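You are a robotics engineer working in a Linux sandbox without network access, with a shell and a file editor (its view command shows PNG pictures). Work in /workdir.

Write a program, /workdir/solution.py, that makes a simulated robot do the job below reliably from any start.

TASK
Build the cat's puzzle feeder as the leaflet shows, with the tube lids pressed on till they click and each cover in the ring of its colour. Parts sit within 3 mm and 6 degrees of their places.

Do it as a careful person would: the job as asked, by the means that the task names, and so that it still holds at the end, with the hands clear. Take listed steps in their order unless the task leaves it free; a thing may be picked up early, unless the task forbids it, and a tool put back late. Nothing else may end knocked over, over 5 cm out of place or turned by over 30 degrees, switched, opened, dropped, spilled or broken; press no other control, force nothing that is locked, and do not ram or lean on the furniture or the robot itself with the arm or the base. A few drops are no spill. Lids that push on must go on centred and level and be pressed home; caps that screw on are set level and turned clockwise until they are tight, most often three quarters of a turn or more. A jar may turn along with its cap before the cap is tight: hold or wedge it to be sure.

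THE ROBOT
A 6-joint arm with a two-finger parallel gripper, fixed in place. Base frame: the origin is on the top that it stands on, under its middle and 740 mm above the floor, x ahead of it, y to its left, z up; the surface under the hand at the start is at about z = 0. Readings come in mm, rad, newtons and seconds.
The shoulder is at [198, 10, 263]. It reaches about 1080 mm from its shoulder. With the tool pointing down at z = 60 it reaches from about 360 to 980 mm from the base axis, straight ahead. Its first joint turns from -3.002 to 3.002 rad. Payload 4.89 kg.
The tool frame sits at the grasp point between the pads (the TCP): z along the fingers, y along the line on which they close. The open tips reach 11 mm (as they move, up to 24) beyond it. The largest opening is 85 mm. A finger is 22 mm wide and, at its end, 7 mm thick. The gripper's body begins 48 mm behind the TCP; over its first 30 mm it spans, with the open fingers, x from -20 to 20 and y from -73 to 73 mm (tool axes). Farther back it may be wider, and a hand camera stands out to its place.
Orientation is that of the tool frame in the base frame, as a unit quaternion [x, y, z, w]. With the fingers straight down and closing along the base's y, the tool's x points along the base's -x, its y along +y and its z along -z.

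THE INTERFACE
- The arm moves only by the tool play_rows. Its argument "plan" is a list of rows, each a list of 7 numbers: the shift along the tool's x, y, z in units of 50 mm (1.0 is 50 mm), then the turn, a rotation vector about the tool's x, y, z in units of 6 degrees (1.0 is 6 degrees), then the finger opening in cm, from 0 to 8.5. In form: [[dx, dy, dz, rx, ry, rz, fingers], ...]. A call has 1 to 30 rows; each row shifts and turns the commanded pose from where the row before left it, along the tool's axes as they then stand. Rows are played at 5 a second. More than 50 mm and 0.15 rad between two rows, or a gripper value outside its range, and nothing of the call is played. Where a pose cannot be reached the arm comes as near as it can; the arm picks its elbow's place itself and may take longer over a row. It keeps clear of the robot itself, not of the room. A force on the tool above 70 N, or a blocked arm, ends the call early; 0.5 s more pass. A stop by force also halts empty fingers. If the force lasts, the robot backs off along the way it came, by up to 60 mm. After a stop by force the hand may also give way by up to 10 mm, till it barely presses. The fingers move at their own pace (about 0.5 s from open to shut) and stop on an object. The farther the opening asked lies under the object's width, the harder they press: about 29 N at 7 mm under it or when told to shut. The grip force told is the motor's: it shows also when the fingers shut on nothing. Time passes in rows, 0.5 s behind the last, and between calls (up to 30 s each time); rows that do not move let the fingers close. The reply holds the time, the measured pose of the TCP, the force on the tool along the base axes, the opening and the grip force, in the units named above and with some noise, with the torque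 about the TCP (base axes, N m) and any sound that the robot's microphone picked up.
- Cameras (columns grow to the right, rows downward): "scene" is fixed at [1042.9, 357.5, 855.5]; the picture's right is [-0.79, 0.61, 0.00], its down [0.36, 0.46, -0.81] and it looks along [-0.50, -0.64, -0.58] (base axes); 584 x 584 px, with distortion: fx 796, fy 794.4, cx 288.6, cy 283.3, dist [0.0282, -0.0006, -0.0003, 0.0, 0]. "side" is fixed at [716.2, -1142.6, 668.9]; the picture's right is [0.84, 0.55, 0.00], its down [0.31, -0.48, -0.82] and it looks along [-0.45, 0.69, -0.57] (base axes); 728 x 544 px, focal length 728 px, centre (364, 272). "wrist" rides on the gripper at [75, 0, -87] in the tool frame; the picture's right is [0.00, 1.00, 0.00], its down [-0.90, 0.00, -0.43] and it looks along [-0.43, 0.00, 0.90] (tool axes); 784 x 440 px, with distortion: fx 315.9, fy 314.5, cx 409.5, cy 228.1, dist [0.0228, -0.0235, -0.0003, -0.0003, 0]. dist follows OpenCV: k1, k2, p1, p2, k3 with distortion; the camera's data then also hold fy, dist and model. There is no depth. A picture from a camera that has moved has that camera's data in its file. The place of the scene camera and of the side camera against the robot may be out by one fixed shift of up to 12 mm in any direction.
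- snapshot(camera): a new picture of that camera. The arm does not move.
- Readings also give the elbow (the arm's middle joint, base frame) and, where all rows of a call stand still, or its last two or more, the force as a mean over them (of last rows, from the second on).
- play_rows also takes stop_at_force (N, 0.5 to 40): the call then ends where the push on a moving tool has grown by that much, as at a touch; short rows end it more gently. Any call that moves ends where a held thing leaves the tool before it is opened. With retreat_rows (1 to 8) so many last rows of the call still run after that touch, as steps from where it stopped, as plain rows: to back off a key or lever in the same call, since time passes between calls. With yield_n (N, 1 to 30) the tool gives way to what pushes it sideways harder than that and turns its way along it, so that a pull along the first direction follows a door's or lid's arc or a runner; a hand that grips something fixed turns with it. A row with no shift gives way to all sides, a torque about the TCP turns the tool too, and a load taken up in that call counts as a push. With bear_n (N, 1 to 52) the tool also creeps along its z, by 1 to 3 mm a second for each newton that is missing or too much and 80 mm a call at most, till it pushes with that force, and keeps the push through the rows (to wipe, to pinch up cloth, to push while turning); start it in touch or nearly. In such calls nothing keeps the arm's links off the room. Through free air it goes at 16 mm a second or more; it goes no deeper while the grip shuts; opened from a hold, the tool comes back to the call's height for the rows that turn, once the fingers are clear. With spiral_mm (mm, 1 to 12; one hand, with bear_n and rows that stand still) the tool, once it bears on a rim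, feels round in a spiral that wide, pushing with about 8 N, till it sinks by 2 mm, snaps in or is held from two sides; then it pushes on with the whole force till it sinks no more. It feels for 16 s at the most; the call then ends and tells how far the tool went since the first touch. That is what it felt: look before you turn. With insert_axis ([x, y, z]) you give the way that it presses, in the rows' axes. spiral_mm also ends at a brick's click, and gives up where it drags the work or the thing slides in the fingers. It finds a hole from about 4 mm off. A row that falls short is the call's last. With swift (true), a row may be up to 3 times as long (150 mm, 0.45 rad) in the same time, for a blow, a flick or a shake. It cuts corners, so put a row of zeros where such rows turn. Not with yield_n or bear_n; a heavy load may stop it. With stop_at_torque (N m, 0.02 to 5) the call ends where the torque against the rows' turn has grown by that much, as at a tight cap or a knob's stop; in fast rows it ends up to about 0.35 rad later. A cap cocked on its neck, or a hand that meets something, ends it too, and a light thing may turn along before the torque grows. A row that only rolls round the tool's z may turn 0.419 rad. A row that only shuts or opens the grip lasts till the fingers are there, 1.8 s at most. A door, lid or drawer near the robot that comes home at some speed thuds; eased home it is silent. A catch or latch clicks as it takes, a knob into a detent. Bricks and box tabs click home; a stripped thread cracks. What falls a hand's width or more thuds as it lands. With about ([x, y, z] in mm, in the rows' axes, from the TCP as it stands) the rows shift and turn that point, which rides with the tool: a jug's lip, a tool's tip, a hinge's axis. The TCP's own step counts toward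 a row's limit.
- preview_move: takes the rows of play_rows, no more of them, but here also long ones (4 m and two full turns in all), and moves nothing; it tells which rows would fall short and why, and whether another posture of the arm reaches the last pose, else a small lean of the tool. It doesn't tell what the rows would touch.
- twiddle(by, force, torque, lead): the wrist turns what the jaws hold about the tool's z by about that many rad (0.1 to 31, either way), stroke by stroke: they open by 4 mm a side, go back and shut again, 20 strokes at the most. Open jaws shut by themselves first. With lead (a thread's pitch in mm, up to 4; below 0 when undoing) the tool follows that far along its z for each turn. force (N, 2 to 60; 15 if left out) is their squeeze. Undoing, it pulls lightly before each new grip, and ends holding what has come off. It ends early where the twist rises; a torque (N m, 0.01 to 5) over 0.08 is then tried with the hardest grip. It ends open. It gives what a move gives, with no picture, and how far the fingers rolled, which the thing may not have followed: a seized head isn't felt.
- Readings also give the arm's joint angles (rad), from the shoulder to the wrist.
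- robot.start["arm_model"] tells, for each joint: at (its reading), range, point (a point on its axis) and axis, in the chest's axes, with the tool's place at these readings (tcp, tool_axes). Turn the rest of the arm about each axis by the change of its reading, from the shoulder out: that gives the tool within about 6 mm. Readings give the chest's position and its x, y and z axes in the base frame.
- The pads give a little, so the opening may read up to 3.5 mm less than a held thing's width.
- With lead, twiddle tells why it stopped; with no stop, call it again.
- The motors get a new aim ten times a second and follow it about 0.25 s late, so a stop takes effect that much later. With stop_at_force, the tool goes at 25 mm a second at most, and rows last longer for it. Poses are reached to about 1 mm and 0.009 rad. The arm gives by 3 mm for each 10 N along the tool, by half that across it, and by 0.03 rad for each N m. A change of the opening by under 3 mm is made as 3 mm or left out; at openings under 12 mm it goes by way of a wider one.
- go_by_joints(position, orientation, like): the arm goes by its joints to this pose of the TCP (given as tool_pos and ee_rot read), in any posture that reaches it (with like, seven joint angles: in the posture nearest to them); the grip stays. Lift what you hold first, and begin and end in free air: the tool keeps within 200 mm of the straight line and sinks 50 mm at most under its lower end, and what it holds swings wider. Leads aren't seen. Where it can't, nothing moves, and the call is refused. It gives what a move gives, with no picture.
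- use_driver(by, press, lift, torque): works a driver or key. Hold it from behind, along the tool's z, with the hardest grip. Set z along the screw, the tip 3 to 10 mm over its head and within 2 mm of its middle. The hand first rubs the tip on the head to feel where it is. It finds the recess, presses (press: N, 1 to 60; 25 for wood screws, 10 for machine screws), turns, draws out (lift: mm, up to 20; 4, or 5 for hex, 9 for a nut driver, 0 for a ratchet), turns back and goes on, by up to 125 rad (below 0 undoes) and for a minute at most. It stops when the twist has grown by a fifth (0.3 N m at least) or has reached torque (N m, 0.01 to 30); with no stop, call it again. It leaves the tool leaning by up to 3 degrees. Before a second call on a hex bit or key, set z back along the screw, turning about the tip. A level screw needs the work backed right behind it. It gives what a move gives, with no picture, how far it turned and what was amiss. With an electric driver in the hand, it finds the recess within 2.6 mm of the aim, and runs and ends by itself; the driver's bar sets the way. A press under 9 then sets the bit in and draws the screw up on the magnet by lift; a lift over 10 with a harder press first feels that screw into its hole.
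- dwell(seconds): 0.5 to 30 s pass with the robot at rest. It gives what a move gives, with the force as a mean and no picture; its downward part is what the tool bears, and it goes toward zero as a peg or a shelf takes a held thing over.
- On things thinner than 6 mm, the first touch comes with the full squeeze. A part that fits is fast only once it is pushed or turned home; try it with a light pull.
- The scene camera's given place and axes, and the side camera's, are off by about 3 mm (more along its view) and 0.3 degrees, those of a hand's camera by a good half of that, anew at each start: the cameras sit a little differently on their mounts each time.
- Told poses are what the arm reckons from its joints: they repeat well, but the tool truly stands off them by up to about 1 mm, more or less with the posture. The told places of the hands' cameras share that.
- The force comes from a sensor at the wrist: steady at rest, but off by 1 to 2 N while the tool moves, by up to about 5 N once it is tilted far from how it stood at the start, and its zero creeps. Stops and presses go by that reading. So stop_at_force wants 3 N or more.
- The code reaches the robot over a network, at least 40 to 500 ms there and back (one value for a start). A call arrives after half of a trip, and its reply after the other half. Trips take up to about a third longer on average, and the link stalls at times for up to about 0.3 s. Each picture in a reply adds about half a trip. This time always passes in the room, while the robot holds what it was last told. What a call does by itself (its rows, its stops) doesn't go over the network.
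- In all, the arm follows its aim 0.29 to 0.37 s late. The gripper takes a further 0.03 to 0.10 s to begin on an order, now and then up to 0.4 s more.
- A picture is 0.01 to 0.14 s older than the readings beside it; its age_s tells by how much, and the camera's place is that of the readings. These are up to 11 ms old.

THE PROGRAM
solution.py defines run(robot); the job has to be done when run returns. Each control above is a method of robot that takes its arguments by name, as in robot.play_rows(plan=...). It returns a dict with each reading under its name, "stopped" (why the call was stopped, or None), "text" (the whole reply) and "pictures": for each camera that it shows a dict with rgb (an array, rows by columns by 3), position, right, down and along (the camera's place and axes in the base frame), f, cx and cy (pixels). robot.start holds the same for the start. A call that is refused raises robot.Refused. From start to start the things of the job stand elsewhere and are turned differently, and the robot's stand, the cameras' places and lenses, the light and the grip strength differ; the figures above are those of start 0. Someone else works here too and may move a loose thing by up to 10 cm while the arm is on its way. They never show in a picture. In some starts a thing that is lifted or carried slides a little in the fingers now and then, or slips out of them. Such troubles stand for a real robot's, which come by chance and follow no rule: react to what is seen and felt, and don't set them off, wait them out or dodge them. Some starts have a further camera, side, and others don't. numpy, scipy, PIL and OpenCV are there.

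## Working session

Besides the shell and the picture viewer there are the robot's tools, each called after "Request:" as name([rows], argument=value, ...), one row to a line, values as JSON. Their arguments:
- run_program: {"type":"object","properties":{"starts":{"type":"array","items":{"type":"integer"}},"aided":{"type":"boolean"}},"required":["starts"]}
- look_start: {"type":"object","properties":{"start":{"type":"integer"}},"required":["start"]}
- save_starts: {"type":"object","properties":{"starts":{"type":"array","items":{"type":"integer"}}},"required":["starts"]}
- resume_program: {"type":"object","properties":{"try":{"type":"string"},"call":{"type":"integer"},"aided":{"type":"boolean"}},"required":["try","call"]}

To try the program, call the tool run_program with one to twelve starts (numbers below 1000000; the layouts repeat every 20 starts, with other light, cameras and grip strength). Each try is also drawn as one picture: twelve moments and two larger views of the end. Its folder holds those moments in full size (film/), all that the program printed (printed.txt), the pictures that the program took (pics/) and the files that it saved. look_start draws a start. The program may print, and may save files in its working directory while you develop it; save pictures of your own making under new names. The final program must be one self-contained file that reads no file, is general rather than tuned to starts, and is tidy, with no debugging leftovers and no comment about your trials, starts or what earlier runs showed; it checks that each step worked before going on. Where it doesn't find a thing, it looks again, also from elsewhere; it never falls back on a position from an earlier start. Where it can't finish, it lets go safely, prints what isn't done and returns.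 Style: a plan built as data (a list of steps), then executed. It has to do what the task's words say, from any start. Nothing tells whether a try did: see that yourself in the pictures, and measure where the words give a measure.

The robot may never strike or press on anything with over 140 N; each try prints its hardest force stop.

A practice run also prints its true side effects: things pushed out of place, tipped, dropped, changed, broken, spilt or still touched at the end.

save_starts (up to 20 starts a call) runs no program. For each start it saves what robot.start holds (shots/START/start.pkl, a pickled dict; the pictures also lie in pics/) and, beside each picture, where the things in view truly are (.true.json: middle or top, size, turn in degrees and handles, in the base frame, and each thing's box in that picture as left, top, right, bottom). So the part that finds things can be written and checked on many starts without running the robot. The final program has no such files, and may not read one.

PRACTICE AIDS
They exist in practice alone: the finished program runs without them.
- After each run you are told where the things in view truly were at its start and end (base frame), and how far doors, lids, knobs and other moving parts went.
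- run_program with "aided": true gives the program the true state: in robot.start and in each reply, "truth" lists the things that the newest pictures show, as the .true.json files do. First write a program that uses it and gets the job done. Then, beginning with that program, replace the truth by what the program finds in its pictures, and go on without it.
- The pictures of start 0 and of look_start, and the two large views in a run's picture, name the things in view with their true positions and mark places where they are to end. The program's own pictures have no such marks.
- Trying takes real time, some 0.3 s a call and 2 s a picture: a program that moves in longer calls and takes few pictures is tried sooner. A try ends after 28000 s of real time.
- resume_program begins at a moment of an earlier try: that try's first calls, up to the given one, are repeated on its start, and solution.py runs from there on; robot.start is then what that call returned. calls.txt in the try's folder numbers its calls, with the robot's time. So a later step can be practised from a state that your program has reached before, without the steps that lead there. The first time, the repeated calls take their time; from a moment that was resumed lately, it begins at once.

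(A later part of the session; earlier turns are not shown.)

```bash
cd /workdir; cat src/50_kin.py; cat dev.py devrun.py sm.sh mkres.py build.sh; ls runs | tail -20
```

```text
# ---------------------------------------------------------------- the arm as a model

class Kinematics:
    """The six joints in the posture that the arm works in: elbow up, wrist ahead."""

    def __init__(self, start):
        model = start["arm_model"]
        used = [i for i, (low, high) in enumerate(model["range"]) if high > low]
        chest = np.array(start["chest position"])
        points = np.array(model["point"])[used] + chest
        axes = np.array(model["axis"])[used]
        tcp = np.array(model["tcp"]) + chest
        side = axes[1]
        self.origin = points[0]
        self.offsets = (points[1:5] - self.origin) @ side
        self.upper = np.linalg.norm(np.cross(points[2] - points[1], side))
        self.fore = np.linalg.norm(np.cross(points[3] - points[2], side))
        self.wrist = abs((tcp - points[4]) @ axes[4])
        self.tool = abs((tcp - points[4]) @ axes[5])
        self.limits = np.array(model["range"])[used]
        self.limits[2, 0] = 0.12
        self.limits[4] = 0.3, np.pi - 0.3

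    def joints(self, tools, margin=0.08):
        """Joint angles for tool poses (n, 4, 4), with nan where there are none."""
        x, z = tools[:, :3, 0], tools[:, :3, 2]
        centre = tools[:, :3, 3] - self.tool * z - self.origin
        with np.errstate(invalid="ignore"):
            q1 = np.arctan2(centre[:, 1], centre[:, 0])
            q1 -= np.arcsin(self.offsets[3] / np.hypot(centre[:, 0], centre[:, 1]))
            ahead = np.c_[np.cos(q1), np.sin(q1), 0 * q1]
            side = np.cross(Z, ahead)
            link = unit(np.cross(z, side))
            wrist = centre - self.wrist * link
            out, up = np.sum(wrist * ahead, 1), wrist[:, 2]
            q3 = np.arccos((out ** 2 + up ** 2 - self.upper ** 2 - self.fore ** 2)
                           / (2 * self.upper * self.fore))
            q2 = np.arctan2(out, up)
            q2 -= np.arctan2(self.fore * np.sin(q3), self.upper + self.fore * np.cos(q3))
            q4 = q2 + q3 + np.arctan2(link[:, 2], np.sum(link * ahead, 1))
            q5 = np.arccos(np.sum(z * side, 1))
            q6 = np.arctan2(np.sum(x * np.cross(link, z), 1), -np.sum(x * link, 1))
            q = np.c_[q1, q2, q3, q4, q5, q6]
            q[~np.all((q >= self.limits[:, 0] + margin) & (q <= self.limits[:, 1] - margin), 1)] = np.nan
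        return q

    def chain(self, q):
        """Tool poses and the links, as (from, to, radius), for joint angles (n, 6)."""
        ahead = np.c_[np.cos(q[:, 0]), np.sin(q[:, 0]), np.zeros(len(q))]
        side = np.cross(Z, ahead)

        def toward(angle):
            return np.sin(angle)[:, None] * ahead + np.cos(angle)[:, None] * Z

        elbow = self.origin + self.upper * toward(q[:, 1])
        wrist = elbow + self.fore * toward(q[:, 1] + q[:, 2])
        link = toward(q[:, 1] + q[:, 2] - q[:, 3] + np.pi / 2)
        z = np.cos(q[:, 4:5]) * side + np.sin(q[:, 4:5]) * np.cross(side, link)
        x = -np.cos(q[:, 5:6]) * link + np.sin(q[:, 5:6]) * np.cross(link, z)
        upper, fore, _, outer = (offset * side for offset in self.offsets)
        centre = wrist + outer + self.wrist * link
        tools = np.tile(np.eye(4), (len(q), 1, 1))
        tools[:, :3] = np.stack([x, np.cross(z, x), z, centre + self.tool * z], -1)
        links = [(self.origin + 0 * side, self.origin + 1.05 * upper, 62),
                 (self.origin + upper, elbow + upper, 54),
                 (elbow + fore, wrist + fore, 42),
                 (elbow + fore, elbow + 1.05 * upper, 60),
                 (wrist - 20 * side, wrist + outer, 43),
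                 (wrist + outer - 15 * link, centre + 10 * link, 43),
                 (centre - 20 * z, centre + (self.tool - 115) * z, 43)]
        return tools, links


def finger_reach(opening):
    """How far the finger tips stand beyond the TCP; they swing forward as they shut."""
    return 11 + 0.92 * (np.sqrt(57.15 ** 2 - (opening / 2 - 4.85) ** 2) - 43)


def hand_balls(opening):
    """The gripper and its camera as balls (x, y, z, radius) in the tool frame."""
    tip, gap, outer = finger_reach(opening), opening / 2, 50 + 0.12 * opening
    balls = [(x, gap + 3.6, tip - z, 3.6) for x in (-7.6, 0, 7.6) for z in (3.6, 10, 17, 24, 31)]
    balls += [(x, gap + y, tip, 0) for x in (-11, 11) for y in (0, 7)]
    balls += [(0, gap + 7.5, tip - z, 7.5) for z in (19, 27, 35)]
    balls += [(x, gap + y, tip - z, 11) for x in (-6, 6) for y, z in ((9, 46), (23, 52))]
    balls += [(x, y * outer, z, 15) for x in (-6, 6) for y in (0.6, 1) for z in (-60, -80)]
    balls += [(75, y, -97, 20) for y in (8, 26)] + [(48, 10, -110, 20)]
    balls += [(x, -y, z, radius) for x, y, z, radius in balls]
    return np.array(balls + [(0, 0, -70, 22), (0, 0, -100, 38)])


def segment_distance(points, start, end):
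    """From points (n, m, 3) to n segments."""
    line, offset = (end - start)[:, None], points - start[:, None]
    share = np.clip(np.sum(offset * line, -1) / np.sum(line * line, -1), 0, 1)
    return np.linalg.norm(offset - share[..., None] * line, axis=-1)


STAND = [box((-300, 150), (-212, 212), (70, 100)), cylinder(76, 100, 185).moved(shift(60))]
ARM_MARGIN = 10.0
CARRY = 150.0           # a height that clears the parts and the finished feeder


class Space:
    """Tells how much room the arm, its hand and a load have among a set of solids."""

    def __init__(self, kinematics, solids, opening, load=(), carry=CARRY):
        self.kinematics, self.solids, self.carry = kinematics, list(solids) + STAND, carry
        self.balls = np.vstack([hand_balls(opening), *load])
        self.middles = np.array([solid.pose[:3, 3] for solid in self.solids])
        self.reaches = np.array([np.abs(solid.pose[:3, :3]) @ solid.half for solid in self.solids])

    def room(self, q):
        """The least clearance, up to 40, for each set of joint angles; negative where it is nan."""
        valid = ~np.isnan(q[:, 0])
        room = np.full(len(q), -1000.0)
        if not valid.any():
            return room
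        tools, links = self.kinematics.chain(q[valid])
        groups = [(transform(tools, self.balls[:, :3]), self.balls[:, 3])]
        gaps = [segment_distance(groups[0][0], a, b) - self.balls[:, 3] - radius for a, b, radius in links[:3]]
        for a, b, radius in links[1:]:
            count = int(np.linalg.norm(a[0] - b[0]) / 35) + 2
            groups.append((np.linspace(a, b, count, axis=1), radius + ARM_MARGIN))
        for points, radii in groups:
            low, high = points.min((0, 1)) - np.max(radii) - 40, points.max((0, 1)) + np.max(radii) + 40
            near = np.all((self.middles + self.reaches > low) & (self.middles - self.reaches < high), 1)
            gaps += [self.solids[i].distance(points) - radii for i in np.flatnonzero(near)]
            gaps.append(points[..., 2] - radii)
        room[valid] = np.min([gap.min(1) for gap in gaps], 0).clip(max=40)
        return room

    def room_at(self, tools):
        return self.room(self.kinematics.joints(np.asarray(tools)))

    def room_along(self, start, end):
        """The least clearance on the straight line between two tool poses."""
        count = int(distance(start, end) / 8) + 3
        return self.room_at([between(start, end, s) for s in np.linspace(0, 1, count)]).min()

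    def sweep(self, a, b):
        """Joint angles from a to b, so close that no part of the arm skips an obstacle."""
        span = np.abs(b - a) @ [900, 900, 550, 350, 350, 120]
        return np.linspace(a, b, int(span / 14) + 2)

    def way(self, start, goal):
        """Joint angles that lead from one tool pose to another with room to spare, or None."""
        ends = self.kinematics.joints(np.array([start, goal]), margin=-0.01)
        if np.isnan(ends).any():
            return None
        room = self.room(ends)

        def clear(corners, wanted):
            q = np.vstack([self.sweep(a, b) for a, b in zip(corners, corners[1:])])
            tcp = self.kinematics.chain(q)[0][:, :3, 3]
            needed = np.full(len(q), wanted)
            for end, end_room in zip((start, goal), room):
                away = np.linalg.norm(tcp - end[:3, 3], axis=1)
                needed = np.minimum(needed, end_room - 1.5 + 0.1 * away)
            return np.all(self.room(q[::6]) >= needed[::6]) and np.all(self.room(q) >= needed)

        for wanted in (25.0, 10.0):
            for stops in self.detours(start, goal):
                corners = self.kinematics.joints(np.array([start, *stops, goal]), margin=-0.01)
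                if not np.isnan(corners).any() and clear(corners, wanted):
                    return corners
        return None

    def detours(self, start, goal):
        """Lists of poses to pass through: over everything that may stand on the table first.

        A load stays low as long as it can, so that it would not fall far.
        """
        def lowest(tool):
            return np.min(transform(tool, self.balls[:, :3])[:, 2] - self.balls[:, 3])

        def raised(tool, height):
            return shift(z=max(height - lowest(tool), 0)) @ tool

        def backed(tool):
            return tool @ shift(z=-90)

        away = (start - goal)[:3, 3] * [1, 1, 0]
        if distance(start, goal) < 130:
            yield []
        if self.carry < CARRY:
            for back in (100, 150):
                if np.linalg.norm(away) > back + 40 and lowest(goal) > self.carry + 40:
                    before = shift(*back * unit(away)) @ goal
                    yield [raised(start, self.carry), shift(z=self.carry - lowest(goal)) @ before, before]
            yield [raised(start, self.carry), raised(goal, self.carry)]
        for height in (CARRY, 210, 300):
            yield [raised(start, height), raised(goal, height)]
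            yield [raised(backed(start), height), raised(backed(goal), height)]
        yield []
        middle = (start[:3, 3] + goal[:3, 3]) / 2
        hubs = [pose((x, y, z)) @ hand(yaw) for z in (280, 380) for x in (430, 560)
                for y in (np.clip(middle[1], -650, -300), -480) for yaw in (-50, -140, 40)]
        for hub in hubs:
            for first in (raised(start, 250), backed(start), raised(start, 130), start):
                for last in (raised(goal, 250), backed(goal), raised(goal, 130), goal):
                    yield [first, hub, last]


def note(*a):
    import time
    out=[]
    for x in a:
        if isinstance(x,Thing): out.append('%s(%.1f %.1f %.1f y%.1f t%.1f s%.2f)'%(x.shape.name,*x.pose[:3,3],heading(x.pose),tilt(x.pose),x.score))
        elif isinstance(x,np.ndarray): out.append(np.array2string(x,precision=2,suppress_small=True,max_line_width=200))
        elif isinstance(x,float): out.append('%.2f'%x)
        else: out.append(str(x))
    LOG.append('%6.1f %4.0f p%03d '%(STATE.get('t',0),time.process_time(),STATE.get('pic',0))+' '.join(out))
    if STATE.get('echo'): print(LOG[-1])
LOG=[]; STATE={}
OFF={}


_run=run
MAXT=6; LIMIT=2200
_init=Builder.__init__
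def _i(self,robot): _init(self,robot); STATE['b']=self
Builder.__init__=_i
class Abort(BaseException): pass
class Spy:
    def __init__(self,r): self.r=r; self.start=r.start; self.Refused=r.Refused; self.widths=[]; self.w=85; self.state=[]; self.calls=[]
    def snap(self):
        b=STATE['b']; a=b.arm; m=a.mount
        return dict(things=[(t.shape.name,t.pose.copy(),t.score,t.placed,t.shape.solids if t.shape.name=='cloth' else None) for t in b.bench.things],
                    hold=(a.load.thing.shape.name,a.load.hold.copy()) if a.load else None,mount=(m.told,m.error.copy(),m.balance),aim=a.aim.copy(),tool=a.tool,opening=a.opening,
                    held=[t for t in b.bench.all(a.load.thing.shape) if not t.placed].index(a.load.thing) if a.load and a.load.thing in b.bench.things else 0,
                    rings=tuple(s.shape.colour for s in sorted(b.steps[10:],key=lambda s:s.seat[0,3])) or ('green','red','blue'))
    def __getattr__(self,n):
        f=getattr(self.r,n)
        def g(**k):
            if sum('TROUBLE' in l for l in LOG)>=MAXT or STATE.get('t',0)>LIMIT: raise Abort()
            out=f(**k)
            if 'time_s' in out: STATE['t']=out['time_s']
            if 'grip_width' in out: self.w=out['grip_width']
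            if n=='snapshot':
                STATE['pic']=STATE.get('pic',0)+1; self.widths.append(self.w); self.state.append(dict(self.snap(),truth=out.get('truth')))
            else: self.calls.append((n,k,STATE['b'].arm.aim.copy() if 'b' in STATE else None,{a:b for a,b in out.items() if a not in ('pictures','truth')}))
            if out.get('heard') and out['heard']!='snap': note('HEARD',out['heard'])
            if out.get('stopped') and 'as much as was asked' not in out['stopped']: note('STOPPED',out['stopped'],np.array(out['tool_pos']))
            return out
        return g
def run(robot):
    import traceback,pickle
    spy=Spy(robot)
    try: _run(spy)
    except Abort: note('ABORT'); print('ABORT')
    except Exception: note('CRASH',traceback.format_exc()); print('CRASH',traceback.format_exc()[-600:])
    note('END'); pickle.dump({k:robot.start.get(k) for k in ('arm_model','chest position')},open('model.pkl','wb'))
    st=[dict(s,things=[(*t[:4],[(x.pose,x.half,x.rounding) for x in t[4]] if t[4] else None) for t in s['things']]) for s in spy.state]
    open('log.txt','w').write('\n'.join(LOG)+'\n'); pickle.dump(spy.widths,open('widths.pkl','wb')); pickle.dump(st,open('state.pkl','wb')); pickle.dump(spy.calls,open('calls.pkl','wb'))
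#!/bin/bash
# summary of a run number
for d in $(ls -d /workdir/runs/$(printf %03d $1)_start* | sort -t t -k4 -n); do echo "== $(basename $d) $(tail -1 $d/log.txt | cut -c1-20) hops:$(grep -c ' lower ' $d/log.txt) hooks:$(grep -c ' hook ' $d/log.txt) stages:$(grep -c 'stage at' $d/log.txt)"; grep "TROUBLE\|CRASH\|ABORT\|SLID\|HEARD\|Error" $d/log.txt | cut -c1-${2:-110} | head -${3:-7}; done
"""mkres.py N START PIC script.py : builds solution.py that restores the state at picture PIC of a run"""
import sys,glob,pickle,base64,subprocess,re
n,s,pic=map(int,sys.argv[1:4]); d=glob.glob(f'runs/{n:03d}_start{s}')[0]
st=pickle.load(open(d+'/state.pkl','rb'))[pic-1]; st.pop('truth',None)
calls=[l.split() for l in open(d+'/calls.txt')]
call=[int(c[0]) for c in calls if c[-1]=='snapshot' or 'snapshot' in c][pic-1]
from common import load
s0=pickle.load(open(d+'/model.pkl','rb')) if glob.glob(d+'/model.pkl') else load(s)
st['start']={k:s0[k] for k in ('arm_model','chest position')}
st['width']=pickle.load(open(d+'/widths.pkl','rb'))[pic-1]
blob=base64.b64encode(pickle.dumps(st)).decode()
open('tmp/res.py','w').write(f'BLOB={blob!r}\n'+open('devres.py').read()+open(sys.argv[4]).read())
subprocess.run('cat devrun.py tmp/res.py > tmp/res2.py; ./build.sh solution.py tmp/res2.py',shell=True)
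print('try',d.split('/')[-1],'call',call)
#!/bin/bash
cd /workdir; cat src/*.py dev.py $2 > ${1:-solution.py}
012_start0
012_start1
013_start0
013_start3
013_start4
014_start0
014_start1
014_start2
014_start3
014_start4
014_start5
015_start0
016_start0
017_start4
018_start0
018_start1
018_start2
018_start3
018_start4
018_start5
```

```bash
cd /workdir; ./sm.sh 18 130 12; grep -n "STEP lid\|grip lid\|closed\|in hand\|stage\|set down" runs/018_start2/log.txt | sed -n '/STEP lid/,$p' | cut -c1-190 | head -50
```

```text
== 018_start0  991.2  129 p131 END hops:10 hooks:4 stages:2
 316.4   72 p046 TROUBLE the tube slipped out
 880.6  121 p117 TROUBLE the fingers did not shut on the blue cover
== 018_start1 1502.6  136 p195 END hops:11 hooks:4 stages:29
 281.1   67 p038 in hand 0.52 0.71 SLID change [ 1.61  0.09 10.64] [ 0.26 -0.22 -0.19] apart [  0.15  -0.98 -11.07] [ 0.29 -0.15 -
 661.3   92 p085 TROUBLE lid 2 does not go in
 681.0   94 p090 in hand 0.46 0.59 SLID change [-3.4   0.07 -0.46] [-0.07  6.35  0.26] apart [-0.5  -0.03  0.46] [-0.08  6.39  0.2
 715.6   95 p094 in hand 0.61 0.69 SLID change [-2.91 -0.15  1.97] [-0.02  5.38  0.01] apart [-2.71  0.08 -1.98] [-0.02  5.32  0. 
 746.5   97 p098 in hand 0.61 0.69 SLID change [-2.81 -0.11  1.72] [-0.01  5.68  0.02] apart [-2.57  0.07 -1.74] [-0.01  5.62  0.0
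 777.5   99 p102 in hand 0.60 0.70 SLID change [-2.5  -0.24  1.44] [-0.04  4.96  0.02] apart [-1.59  0.07 -1.45] [-0.04  4.91  0.0
 808.6  100 p106 in hand 0.57 0.70 SLID change [-2.46 -0.16  1.5 ] [-0.01  5.29 -0.01] apart [-1.46  0.01 -1.5 ] [-0.01  5.27 -0.0
 839.1  102 p110 in hand 0.56 0.68 SLID change [-2.84 -0.17  1.83] [-0.07  5.42  0.04] apart [-1.76 -0.   -1.84] [-0.06  5.39  0.0
 852.2  102 p111 TROUBLE no hold from which lid 2 can be seated
 871.1  104 p114 in hand 0.57 0.69 SLID change [-3.02 -0.12  1.53] [-0.02  5.52  0.02] apart [-2.64  0.04 -1.54] [-0.02  5.47  0.0
 903.1  105 p118 in hand 0.58 0.70 SLID change [-2.53 -0.12  1.35] [-0.03  5.   -0.08] apart [-2.18  0.03 -1.35] [-0.03  4.95 -0.0
 934.5  107 p122 in hand 0.60 0.69 SLID change [-2.94 -0.13  1.95] [-0.04  5.62  0.05] apart [-2.62  0.07 -1.95] [-0.04  5.56  0.0
== 018_start2 1727.6  154 p222 END hops:8 hooks:1 stages:37
 617.7   97 p081 in hand 0.51 0.66 SLID change [-1.07 -0.87  1.75] [ 2.74 -4.7   0.01] apart [ 1.23  0.72 -1.75] [ 2.74 -4.69  0.0
 649.1   99 p085 in hand 0.51 0.65 SLID change [-0.73 -0.86  1.69] [ 2.63 -4.52 -0.04] apart [ 1.1   0.74 -1.69] [ 2.63 -4.52 -0.0
 680.5  101 p089 in hand 0.52 0.67 SLID change [-0.71 -0.93  1.69] [ 2.45 -4.29 -0.05] apart [ 1.14  0.6  -1.69] [ 2.46 -4.29 -0. 
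 711.8  102 p093 in hand 0.51 0.66 SLID change [-0.7  -0.87  1.97] [ 2.57 -4.52 -0.1 ] apart [ 1.32  0.82 -1.97] [ 2.58 -4.53 -0.0
 743.0  104 p097 in hand 0.51 0.66 SLID change [-1.32 -0.84  1.81] [ 2.8  -4.86 -0.13] apart [ 1.35  0.79 -1.81] [ 2.79 -4.83 -0.0
 774.7  106 p101 in hand 0.49 0.66 SLID change [-1.14 -0.87  1.42] [ 2.64 -4.55 -0.05] apart [ 1.06  0.66 -1.43] [ 2.63 -4.53 -0.0
 787.6  106 p102 TROUBLE no hold from which lid 2 can be seated
 806.3  107 p105 in hand 0.51 0.65 SLID change [-1.02 -0.9   1.59] [ 2.54 -4.35 -0.04] apart [ 1.09  0.69 -1.59] [ 2.54 -4.34 -0.0
 837.3  109 p109 in hand 0.52 0.65 SLID change [-0.81 -0.94  1.46] [ 2.46 -4.28 -0.11] apart [ 1.02  0.53 -1.46] [ 2.46 -4.26 -0.0
 868.8  110 p113 in hand 0.51 0.66 SLID change [-0.76 -0.89  1.41] [ 2.52 -4.41 -0.11] apart [ 0.98  0.59 -1.42] [ 2.51 -4.39 -0.1
 900.4  112 p117 in hand 0.49 0.65 SLID change [-0.82 -0.88  1.72] [ 2.8  -4.72 -0.07] apart [ 1.27  0.82 -1.72] [ 2.79 -4.7  -0.0
 931.7  114 p121 in hand 0.50 0.66 SLID change [-0.98 -0.9   1.43] [ 2.6  -4.44 -0.17] apart [ 1.04  0.64 -1.43] [ 2.58 -4.41 -0.1
== 018_start3 1331.9  144 p186 END hops:8 hooks:1 stages:25
 364.5   76 p053 HEARD thud
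 364.5   76 p053 TROUBLE the tube slipped out
 634.0  108 p092 in hand 0.51 0.65 SLID change [ 1.75  0.54 -1.05] [ 3.34 -3.47  0.15] apart [1.08 0.83 1.05] [ 3.3  -3.43  0.09]
 636.3  108 p092 TROUBLE the lid has slid in the fingers
 669.4  110 p097 in hand 0.58 0.70 SLID change [-1.73  0.51  2.01] [-4.25  4.19  0.11] apart [-1.21 -1.2  -2.02] [-4.24  4.18  0.1
 699.2  112 p101 in hand 0.58 0.70 SLID change [-1.99  0.55  2.07] [-4.3   4.26  0.02] apart [-1.17 -1.29 -2.07] [-4.29  4.25  0.0
 728.9  113 p105 in hand 0.59 0.70 SLID change [-1.62  0.41  1.92] [-4.38  4.26  0.24] apart [-1.19 -1.13 -1.92] [-4.37  4.25  0.2
 759.0  115 p109 in hand 0.59 0.70 SLID change [-1.49  0.49  1.91] [-4.02  3.97  0.1 ] apart [-1.08 -1.08 -1.92] [-4.01  3.97  0.1
 788.3  116 p113 in hand 0.58 0.70 SLID change [-1.59  0.43  2.  ] [-4.21  4.11  0.14] apart [-1.12 -1.12 -2.01] [-4.2   4.11  0.1
 800.0  117 p114 TROUBLE no hold from which lid 1 can be seated
 817.9  118 p117 in hand 0.58 0.71 SLID change [-1.79  0.42  0.7 ] [-4.01  3.9   0.21] apart [-0.73 -0.64 -0.7 ] [-4.02  3.91  0.2
 847.7  119 p121 in hand 0.57 0.69 SLID change [-1.91  0.4   2.31] [-4.35  4.25  0.22] apart [-1.34 -1.26 -2.31] [-4.35  4.26  0.2
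== 018_start4  857.3  106 p110 END hops:23 hooks:5 stages:0
== 018_start5 1479.3  140 p226 END hops:7 hooks:3 stages:36
 589.2   91 p091 in hand 0.61 0.69 SLID change [-2.64 -0.51  1.53] [ 5.45 -0.13 -0.35] apart [-0.12  1.24 -1.53] [ 5.46 -0.12 -0.3
 615.7   93 p095 in hand 0.63 0.69 SLID change [-2.5  -0.65  0.75] [ 5.19  0.01 -0.04] apart [-0.01  0.65 -0.75] [ 5.2   0.02 -0.0
 642.7   94 p099 in hand 0.60 0.68 SLID change [-2.72 -0.68  0.93] [ 5.42 -0.01 -0.06] apart [ 0.03  0.88 -0.92] [ 5.44 -0.01 -0.0
 668.8   96 p103 in hand 0.61 0.69 SLID change [-2.32 -0.7   0.76] [ 5.06  0.01 -0.06] apart [ 0.01  0.68 -0.76] [ 5.07  0.01 -0.0
 695.3   97 p107 in hand 0.60 0.68 SLID change [-2.55 -0.69  0.9 ] [ 5.4   0.06 -0.03] apart [-0.03  0.83 -0.89] [ 5.41  0.06 -0.0
 705.8   97 p108 TROUBLE no hold from which lid 3 can be seated
 722.5   98 p111 in hand 0.61 0.69 SLID change [-2.76 -0.61  1.21] [ 5.22 -0.08 -0.15] apart [ 0.03  0.97 -1.2 ] [ 5.24 -0.08 -0.1
 748.8  100 p115 in hand 0.62 0.69 SLID change [-2.05 -0.56  0.67] [ 5.11 -0.08 -0.42] apart [-0.09  0.65 -0.67] [ 5.13 -0.07 -0.4
 775.1  101 p119 in hand 0.62 0.70 SLID change [-2.47 -0.62  1.22] [ 5.07 -0.11 -0.51] apart [-0.05  0.98 -1.22] [ 5.09 -0.11 -0.5
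 801.6  103 p123 in hand 0.60 0.68 SLID change [-2.   -0.55  0.96] [ 5.11 -0.14 -0.53] apart [-0.09  0.83 -0.95] [ 5.13 -0.14 -0.5
 828.0  104 p127 in hand 0.61 0.69 SLID change [-2.62 -0.72  1.48] [ 5.27 -0.03 -0.1 ] apart [ 0.07  1.17 -1.48] [ 5.29 -0.03 -0.1
 854.5  106 p131 in hand 0.61 0.67 SLID change [-2.33 -0.55  1.14] [ 4.91 -0.1  -0.54] apart [-0.06  0.92 -1.14] [ 4.92 -0.09 -0.5
152: 485.8   90 p064 STEP lid 1 1
156: 497.4   91 p066 grip lid(448.0 -374.8 10.0 y89.2 t28.2 s0.82) lean 28.22 rel 0.00 hold [ 0.   -0.   24.19]
157: 505.4   91 p066 closed 42.90 [ 0.49 -0.78 -0.46]
158: 507.4   92 p067 in hand 0.68 0.70  change [ 0.52 -0.73 -0.  ] [ 0.03  0.   -0.02] apart [ 0.23 -1.35  1.8 ] [-0.8  -0.21  0.24]
159: 507.4   92 p067 stage at [ 560. -380.    0.] 0.00
160: 510.8   92 p068 in hand 0.67 0.68  change [ 0.43 -0.77 -0.  ] [0.02 0.   0.  ] apart [ 0.18 -1.26  1.57] [-0.81 -0.08  0.3 ]
161: 518.1   92 p068 set down -0.76
164: 530.7   93 p070 grip lid(434.3 -297.0 11.8 y0.1 t0.0 s0.80) lean 0.00 rel 0.00 hold [ 0.   -0.   24.19]
165: 538.7   93 p070 closed 43.20 [ 0.18 -0.7   1.21]
166: 540.7   93 p071 in hand 0.68 0.67  change [ 1.29 -0.88 -0.  ] [-0.   -0.    0.02] apart [0.9  0.09 1.02] [ 0.   -0.73 -0.04]
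167: 547.0   94 p072 in hand 0.64 0.64  change [ 1.34 -0.85 -0.  ] [ 0.   -0.02  0.01] apart [0.47 0.07 0.54] [ 0.06 -0.58 -0.06]
169: 551.4   94 p073 in hand 0.61 0.61  change [ 1.31 -0.88 -0.  ] [ 0.   -0.03  0.01] apart [0.54 0.06 0.58] [-0.01 -0.92 -0.03]
182: 596.5   96 p078 STEP lid 2 1
185: 607.7   97 p080 grip lid(559.4 -381.5 0.2 y90.2 t0.0 s0.82) lean 0.00 rel 0.00 hold [ 0.    0.   24.19]
186: 615.7   97 p080 closed 42.90 [ 0.87 -0.73 -0.15]
187: 617.7   97 p081 in hand 0.51 0.66 SLID change [-1.07 -0.87  1.75] [ 2.74 -4.7   0.01] apart [ 1.23  0.72 -1.75] [ 2.74 -4.69  0.06]
188: 617.7   97 p081 stage at [ 560. -380.    0.] 0.00
189: 619.9   98 p082 in hand 0.66 0.66  change [ 0.02 -0.05  0.  ] [-0.01  0.02  0.01] apart [ 0.08  0.05 -0.15] [ 0.06 -0.05  0.04]
190: 627.1   98 p082 set down 0.14
193: 639.1   99 p084 grip lid(558.0 -380.1 0.2 y90.1 t0.0 s0.81) lean 0.00 rel 0.00 hold [ 0.    0.   24.19]
194: 647.1   99 p084 closed 42.20 [ 1.31 -0.34 -0.3 ]
195: 649.1   99 p085 in hand 0.51 0.65 SLID change [-0.73 -0.86  1.69] [ 2.63 -4.52 -0.04] apart [ 1.1   0.74 -1.69] [ 2.63 -4.52 -0.03]
196: 649.1   99 p085 stage at [ 560. -380.    0.] 0.00
197: 651.3   99 p086 in hand 0.66 0.66  change [ 0.02 -0.07  0.  ] [-0.01  0.02  0.  ] apart [-0.    0.01 -0.03] [-0.03  0.09  0.01]
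198: 658.5   99 p086 set down 0.65
201: 670.5  100 p088 grip lid(558.0 -380.2 0.6 y90.0 t0.0 s0.81) lean 0.00 rel 0.00 hold [ 0.    0.   24.19]
202: 678.5  100 p088 closed 42.20 [ 0.76 -0.42  0.47]
203: 680.5  101 p089 in hand 0.52 0.67 SLID change [-0.71 -0.93  1.69] [ 2.45 -4.29 -0.05] apart [ 1.14  0.6  -1.69] [ 2.46 -4.29 -0.  ]
204: 680.5  101 p089 stage at [ 560. -380.    0.] 0.00
205: 682.8  101 p090 in hand 0.65 0.65  change [ 0.01 -0.05  0.  ] [0.   0.   0.01] apart [ 0.15  0.13 -0.26] [ 0.16 -0.25 -0.01]
206: 689.8  101 p090 set down 0.64
209: 701.7  102 p092 grip lid(557.9 -381.2 0.6 y89.9 t0.0 s0.83) lean 0.00 rel 0.00 hold [ 0.    0.   24.19]
210: 709.8  102 p092 closed 42.20 [ 1.58 -1.07 -0.01]
211: 711.8  102 p093 in hand 0.51 0.66 SLID change [-0.7  -0.87  1.97] [ 2.57 -4.52 -0.1 ] apart [ 1.32  0.82 -1.97] [ 2.58 -4.53 -0.09]
212: 711.8  102 p093 stage at [ 560. -380.    0.] 0.00
213: 714.0  103 p094 in hand 0.66 0.66  change [ 0.02 -0.05  0.  ] [-0.02  0.03 -0.  ] apart [ 0.   -0.02 -0.02] [-0.1   0.17 -0.01]
214: 721.0  103 p094 set down 0.63
217: 733.0  104 p096 grip lid(558.2 -380.4 0.3 y90.2 t0.0 s0.82) lean 0.00 rel 0.00 hold [ 0.    0.   24.19]
218: 741.0  104 p096 closed 42.20 [ 1.56 -0.67  0.41]
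219: 743.0  104 p097 in hand 0.51 0.66 SLID change [-1.32 -0.84  1.81] [ 2.8  -4.86 -0.13] apart [ 1.35  0.79 -1.81] [ 2.79 -4.83 -0.03]
220: 743.0  104 p097 stage at [ 560. -380.    0.] 0.00
221: 745.2  104 p098 in hand 0.66 0.66  change [ 0.03 -0.05  0.  ] [-0.01  0.03  0.02] apart [-0.23 -0.13  0.33] [-0.23  0.48  0.01]
222: 752.4  104 p098 set down 0.55
225: 764.4  105 p100 grip lid(558.0 -379.5 0.1 y90.1 t0.0 s0.82) lean 0.00 rel 0.00 hold [ 0.    0.   24.19]
226: 772.7  105 p100 closed 42.20 [ 1.59 -0.64 -0.19]
227: 774.7  106 p101 in hand 0.49 0.66 SLID change [-1.14 -0.87  1.42] [ 2.64 -4.55 -0.05] apart [ 1.06  0.66 -1.43] [ 2.63 -4.53 -0.03]
228: 774.7  106 p101 stage at [ 560. -380.    0.] 0.00
229: 777.0  106 p102 in hand 0.66 0.66  change [ 0.03 -0.04  0.  ] [-0.    0.01  0.01] apart [ 0.15  0.09 -0.26] [ 0.14 -0.2   0.02]
230: 784.2  106 p102 set down 0.55
232: 787.6  106 p102 STEP lid 2 2
```

```bash
cd /workdir; cat t12.py
```

```text
from rv import *
import sys
r=Run(int(sys.argv[1]),int(sys.argv[2])); sh={x.name:x for x in STOCK}
for i,s in enumerate(r.state):
    if not s or not s['truth'] or i<16: continue
    T=r.things(i); b=[t for t in T if t.shape is BASE][0]
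    tb=[t for t in s['truth'] if 'base' in t['name']]
    line='p%03d'%i
    if tb: line+=' base est-true %s'%(b.middle-tb[0]['centre'])
    if s['hold']:
        n,h=s['hold']; th=Thing(sh[n],s['tool']@h)
        t=min(s['truth'],key=lambda t:np.linalg.norm(th.middle-t['centre']))
        d=th.middle-t['centre']
        line+=' %s est-true %s tool %s tilt %s/%.1f'%(n,d,s['tool'][:3,:3].T@d,t.get('tilt'),tilt(th.pose))
        print(line)
```

```bash
cd /workdir; grep -B12 -A14 "did not shut" runs/018_start0/log.txt | cut -c1-170; echo; grep -B22 -A6 "does not go in" runs/018_start1/log.txt | cut -c1-190
```

```text
 838.8  119 p112 measure base(348.0 -506.3 -0.1 y90.5 t0.1 s0.81) base(347.0 -506.7 -0.1 y90.6 t0.1 s0.55) 1
 846.5  119 p113 in hand 0.48 0.46  change [ 1.16 -0.85  0.  ] [-0.    0.02 -0.03] apart [-0.15 -0.06 -1.04] [ 0.98 -0.33  0.24]
 846.5  119 p113 measure base(347.0 -506.7 -0.1 y90.6 t0.1 s0.55) base(347.2 -506.8 -0.1 y90.5 t0.1 s0.58) 2
 851.3  119 p113 lower [0. 0.] [-0.01  0.47  0.12] [-0.6 -0.2  1. ]
 859.8  119 p115 measure base(347.2 -506.8 -0.1 y90.5 t0.1 s0.58) base(347.1 -506.8 -0.1 y90.5 t0.1 s0.73) 2
 859.8  120 p115 measure red cover(389.3 -506.1 17.0 y-14.5 t0.0 s0.84) red cover(388.9 -507.3 16.7 y-14.5 t0.0 s0.77) 2
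 859.8  120 p115 in seat red cover [-0.86  0.19 -0.23] 0.00 0.00
 859.8  120 p115 STEP blue cover 1
 869.9  121 p117 measure blue cover(202.8 -622.4 0.1 y-0.4 t0.6 s0.76) blue cover(202.4 -622.2 -0.4 y-0.4 t0.0 s0.79) 2
 869.9  121 p117 confirms 0.76 1.00
 869.9  121 p117 grip blue cover(202.4 -622.2 -0.4 y-0.4 t0.0 s0.79) lean 0.00 rel 0.00 hold [ 0.    0.   46.89]
 877.2  121 p117 closed 8.10 [ 0.99 -1.18  0.68]
 880.6  121 p117 TROUBLE the fingers did not shut on the blue cover
 906.1  121 p121 measure base(347.1 -506.8 -0.1 y90.5 t0.1 s0.73) base(347.0 -506.1 -0.1 y90.5 t0.1 s0.73) 2
 906.1  122 p121 measure board(344.6 -785.1 -0.3 y89.9 t0.0 s0.75) board(345.3 -784.8 -0.3 y90.2 t0.0 s0.83) 4
 906.1  123 p121 found blue cover blue cover(212.7 -691.4 -0.2 y-0.3 t0.4 s0.82)
 906.1  123 p121 measure lid(307.4 -568.7 121.8 y30.8 t0.0 s0.67) lid(307.5 -568.7 122.0 y30.8 t0.0 s0.71) 3
 906.1  123 p121 in seat lid 1 [-0.15 -0.1   0.15] 0.00 0.00
 906.1  123 p121 measure lid(307.4 -507.5 121.8 y29.6 t0.0 s0.67) lid(307.0 -506.4 122.0 y29.6 t0.0 s0.73) 4
 906.1  123 p121 in seat lid 2 [ 0.13 -0.18  0.13] 0.00 0.00
 906.1  123 p121 measure lid(307.0 -445.4 121.9 y0.8 t0.0 s0.64) lid(306.7 -445.1 122.1 y0.8 t0.0 s0.74) 2
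 906.1  123 p121 in seat lid 3 [-0.58 -0.48  0.24] 0.00 0.00
 906.1  123 p121 STEP blue cover 2
 918.9  124 p123 measure blue cover(212.7 -691.4 -0.2 y-0.3 t0.4 s0.82) blue cover(212.4 -691.4 0.0 y-0.3 t0.0 s0.79) 2
 918.9  124 p123 confirms 0.75 1.00
 918.9  124 p123 grip blue cover(212.4 -691.4 0.0 y-0.3 t0.0 s0.79) lean 0.00 rel 0.00 hold [ 0.    0.   46.89]
 927.5  124 p123 closed 17.70 [-0.29  0.8   0.03]

 575.8   88 p076 grip lid(437.3 -253.0 10.3 y0.4 t32.0 s0.80) lean 31.98 rel 0.00 hold [ 0.   -0.   24.19]
 583.8   88 p076 closed 42.50 [-0.56  0.65  0.03]
 585.8   88 p077 in hand 0.69 0.69  change [-2.41 -0.09 -0.  ] [ 0.01 -0.07  0.01] apart [0.46 0.07 0.35] [ 0.29 -1.38 -0.23]
 585.8   88 p077 stage at [ 560. -260.    0.] 0.00
 589.4   88 p078 in hand 0.68 0.70  change [-2.31 -0.15  0.  ] [ 0.01 -0.03  0.  ] apart [ 0.84 -0.01  0.87] [ 0.17 -2.26  0.04]
 596.3   88 p078 set down 0.24
 608.0   89 p080 measure lid(559.9 -260.6 0.0 y0.1 t0.0 s0.80) lid(561.9 -261.5 -0.4 y-0.0 t0.0 s0.85) 2
 608.0   89 p080 confirms 0.89 1.00
 608.0   89 p080 grip lid(561.9 -261.5 -0.4 y-0.0 t0.0 s0.85) lean 0.00 rel 0.00 hold [ 0.   -0.   24.19]
 616.0   89 p080 closed 42.50 [-0.15  0.43  0.74]
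 618.0   90 p081 in hand 0.68 0.68  change [-2.16 -0.01 -0.  ] [ 0.   -0.01 -0.02] apart [0.91 0.01 0.97] [ 0.14 -1.18 -0.29]
 623.9   90 p082 in hand 0.42 0.48  change [-2.99 -0.14  0.  ] [-0.   -0.04  0.09] apart [ 1.34 -0.05  2.93] [-0.04  0.23 -0.06]
 623.9   90 p082 measure tube(331.4 -549.3 53.9 y87.4 t0.0 s0.48) tube(331.4 -549.5 53.9 y87.7 t0.0 s0.55) 1
 628.3   90 p083 in hand 0.48 0.51  change [-3.37 -0.53 -0.  ] [ 0.   -0.    0.02] apart [ 1.85 -0.42  3.1 ] [-0.13 -0.55 -0.02]
 628.3   91 p083 measure tube(331.4 -549.5 53.9 y87.7 t0.0 s0.55) tube(331.3 -549.4 53.9 y87.9 t0.0 s0.59) 2
 635.9   91 p083 hook 4 [0.09 0.08] [0.01 0.24 8.05] [ 1.  -0.2  0.7] False
 639.1   91 p084 in hand 0.51 0.55  change [-3.2  -0.39  0.  ] [ 0.   -0.03  0.05] apart [ 1.56 -0.29  2.89] [-0.11 -0.05 -0.04]
 639.1   92 p084 measure tube(331.3 -549.4 53.9 y87.9 t0.0 s0.59) tube(331.2 -549.2 53.9 y88.1 t0.0 s0.55) 2
 647.0   92 p084 hook 4 [0.35 0.17] [-0.63 -1.31  7.45] [0.3 0.1 0.5] False
 650.1   92 p085 in hand 0.51 0.55  change [-3.32 -0.37  0.  ] [ 0.   -0.02  0.05] apart [ 1.42 -0.25  2.7 ] [-0.14  0.55  0.02]
 650.1   92 p085 measure tube(331.2 -549.2 53.9 y88.1 t0.0 s0.55) tube(331.5 -548.9 53.9 y86.9 t0.0 s0.56) 2
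 657.9   92 p085 hook 4 [ 0.62 -0.12] [1.31 0.7  7.83] [0.6 0.1 1.1] False
 661.3   92 p085 TROUBLE lid 2 does not go in
 681.0   93 p089 measure base(371.4 -552.6 -0.1 y85.5 t0.1 s0.76) base(371.4 -552.4 -0.0 y85.4 t0.1 s0.83) 3
 681.0   93 p089 measure lid(326.7 -609.9 121.9 y54.8 t0.0 s0.61) lid(326.4 -610.7 122.0 y54.8 t0.0 s0.73) 2
 681.0   93 p089 in seat lid 1 [0.46 0.04 0.1 ] 0.00 0.00
 681.0   93 p089 STEP lid 2 2
 681.0   94 p090 in hand 0.46 0.59 SLID change [-3.4   0.07 -0.46] [-0.07  6.35  0.26] apart [-0.5  -0.03  0.46] [-0.08  6.39  0.27]
 681.0   94 p090 stage at [ 560. -560.    0.] 0.00
```

```bash
cd /workdir; grep "STEP\| lower \| hook \| press \|in seat" runs/018_start4/log.txt | cut -c13-130 | head -90; python3 t12.py 18 4 | cut -c1-170 | awk 'NR%3==0'
```

```text
p015 STEP fork 1 1
p020 lower [0. 0.] [-0.14  0.55 -0.06] [-0.4  0.5  1. ]
p022 in seat fork 1 [-0.04 -0.46  0.21] 0.01 -0.27
p022 STEP fork 2 1
p027 lower [0. 0.] [ 0.08  0.74 -0.1 ] [0.  0.5 0.9]
p029 in seat fork 2 [-0.31 -0.34 -0.18] 0.01 -0.34
p029 STEP fork 3 1
p034 lower [0. 0.] [-0.02  0.56 -0.1 ] [-0.1 -0.1  1.1]
p036 in seat fork 3 [-0.43 -0.36 -0.04] 0.01 0.36
p036 STEP fork 4 1
p040 lower [0. 0.] [ 0.67 -0.03 15.13] [ 0.   0.6 -0.2]
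p042 in seat fork 4 [-0.27 -0.25  0.6 ] 0.01 -0.29
p042 STEP tube 1 1
p047 lower [0. 0.] [-0.71 -0.56 -0.17] [-0.3  0.   1.6]
p049 in seat tube 1 [-0.69 -0.12 -0.21] 0.01 -0.40
p049 STEP tube 2 1
p054 lower [0. 0.] [-0.15  0.05 -0.05] [0.  0.1 1. ]
p056 in seat tube 2 [-0.77 -0.73 -0.27] 0.01 -0.42
p056 STEP tube 3 1
p061 lower [0. 0.] [ 0.32  0.54 -0.16] [0.2 0.2 1.4]
p063 in seat tube 3 [-0.38 -0.82 -0.01] 0.01 -0.64
p063 STEP lid 1 1
p068 hook 4 [-0.44  0.11] [-0.2   0.18  5.54] [0.2 0.6 0.5] False
p069 hook 4 [-0.55 -0.03] [-0.17  0.    0.34] [-0.1  0.1  1.4] False
p069 press [ 0.43 -0.97  1.29] False
p071 in seat lid 1 [-0.06  0.25  0.21] 0.00 0.00
p071 STEP lid 2 1
p076 hook 4 [-0.98 -0.44] [ 0.2  -0.34  5.14] [ 0.1 -0.4  1.6] False
p077 hook 4 [-0.61 -0.47] [-0.3  -0.37  1.52] [ 0.1 -0.3  1.5] False
p077 press [ 0.26 -0.24  1.39] False
p079 in seat lid 2 [-0.92 -0.08 -0.44] 0.00 0.00
p079 STEP lid 3 1
p084 hook 4 [-0.23 -0.18] [-0.27 -0.88  1.01] [0.4 0.1 2. ] False
p084 press [ 0.01 -1.16  1.39] False
p086 in seat lid 3 [-0.6   0.1   0.46] 0.00 0.00
p086 STEP green cover 1
p091 lower [0. 0.] [-0.18  0.48  6.45] [0.  1.6 1.2]
p091 lower [1.5 0. ] [0.02 0.13 0.95] [-0.1  0.6  1.6]
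p093 in seat green cover [-0.58 -0.55 -0.39] 0.00 0.00
p093 STEP red cover 1
p098 lower [0. 0.] [-0.18 -0.07  6.11] [0.2 0.7 1.5]
p098 lower [1.5 0. ] [ 0.02 -0.34  6.41] [ 0.  -0.1  0.5]
p098 lower [-1.5  0. ] [ 0.42 -0.6   6.21] [0.1 0.2 0.9]
p098 lower [0.  1.5] [ 0.05 -0.37  5.91] [0.5 0.2 1.4]
p098 lower [ 0.  -1.5] [-0.01  0.13  4.51] [0.  0.9 1.1]
p098 lower [1.5 1.5] [-0.15 -0.44  5.71] [0.3 0.2 1.5]
p098 lower [-1.5  1.5] [0.25 0.2  5.61] [0.5 0.3 1. ]
p098 lower [-1.5 -1.5] [0.78 0.5  4.71] [1.3 0.  1. ]
p098 lower [ 1.5 -1.5] [-0.01 -0.04  5.81] [-0.1  0.1  1.6]
p098 lower [3. 0.] [0.42 0.09 5.21] [-0.3 -0.1  1.3]
p098 lower [-3.  0.] [-0.18  0.37  6.21] [0.1 0.4 1. ]
p098 lower [0. 3.] [ 0.38 -0.07  5.71] [0.1 0.  1. ]
p098 lower [ 0. -3.] [-0.05  0.73  5.61] [ 0.2 -0.9  1.5]
p100 in seat red cover [ 0.44 -0.15 -0.83] 0.01 0.00
p100 STEP blue cover 1
p105 lower [0. 0.] [-0.06  0.53 -0.28] [-0.2  0.   1.6]
p107 in seat blue cover [-0.8  -0.34 -0.47] 0.00 0.00
p110 in seat lid 1 [0.02 0.42 0.12] 0.00 0.00
p110 in seat lid 2 [-0.51  0.04 -0.01] 0.00 0.00
p110 in seat lid 3 [-0.61  0.16  0.03] 0.00 0.00
p110 in seat green cover [-0.01 -1.02 -0.64] 0.00 0.00
p110 in seat red cover [ 0.62 -0.15 -0.18] 0.00 0.00
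p110 in seat blue cover [-0.79 -0.19 -0.28] 0.00 0.00
p020 base est-true [-0.1  -0.64 -0.02] fork est-true [-0.8   0.99  0.07] tool [-0.76 -1.02 -0.07] tilt 0/0.3
p027 base est-true [ 0.21 -0.29 -0.03] fork est-true [-0.73  1.18 -0.24] tool [-0.68 -1.21  0.24] tilt 0/0.2
p034 base est-true [ 0.22 -0.26 -0.05] fork est-true [-0.41  0.38 -0.13] tool [-0.39 -0.4   0.12] tilt 0/0.2
p040 base est-true [ 0.39 -0.08 -0.07] fork est-true [-0.9   1.26 -1.07] tool [-0.85 -1.3   1.07] tilt 0/0.2
p047 base est-true [ 0.24 -0.72 -0.07] tube est-true [-0.78 -0.18  0.03] tool [-0.15 -0.79 -0.03] tilt 0/0.3
p054 base est-true [ 0.25 -0.56 -0.08] tube est-true [-1.27  0.2   0.18] tool [ 0.27 -1.26 -0.17] tilt 0/0.2
p061 base est-true [ 0.13 -0.51 -0.09] tube est-true [-0.29  0.32  0.22] tool [ 0.33 -0.28 -0.22] tilt 0/0.1
p068 base est-true [ 0.34 -0.47 -0.09] lid est-true [-0.16 -0.4  -1.05] tool [-0.4  -0.17  1.05] tilt 0/0.2
p075 base est-true [ 0.09 -0.54 -0.09] lid est-true [-0.79  0.28 -0.03] tool [ 0.31 -0.78  0.03] tilt 0/0.2
p082 base est-true [ 0.28 -0.69 -0.09] lid est-true [-0.95 -0.36  0.09] tool [-0.78 -0.64 -0.09] tilt 0/0.2
p089 base est-true [ 0.31 -0.41 -0.1 ] green cover est-true [ 1.31  3.47 -0.41] tool [ 3.53 -0.63 -1.03] tilt 0/0.0
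p096 base est-true [ 0.69 -0.35 -0.1 ] red cover est-true [-0.15  0.44 -0.3 ] tool [-0.15 -0.44  0.31] tilt 1/0.1
p103 base est-true [ 0.19 -1.17 -0.1 ] blue cover est-true [-0.55 -0.42  0.06] tool [-0.64 -0.26 -0.06] tilt 0/0.0
```

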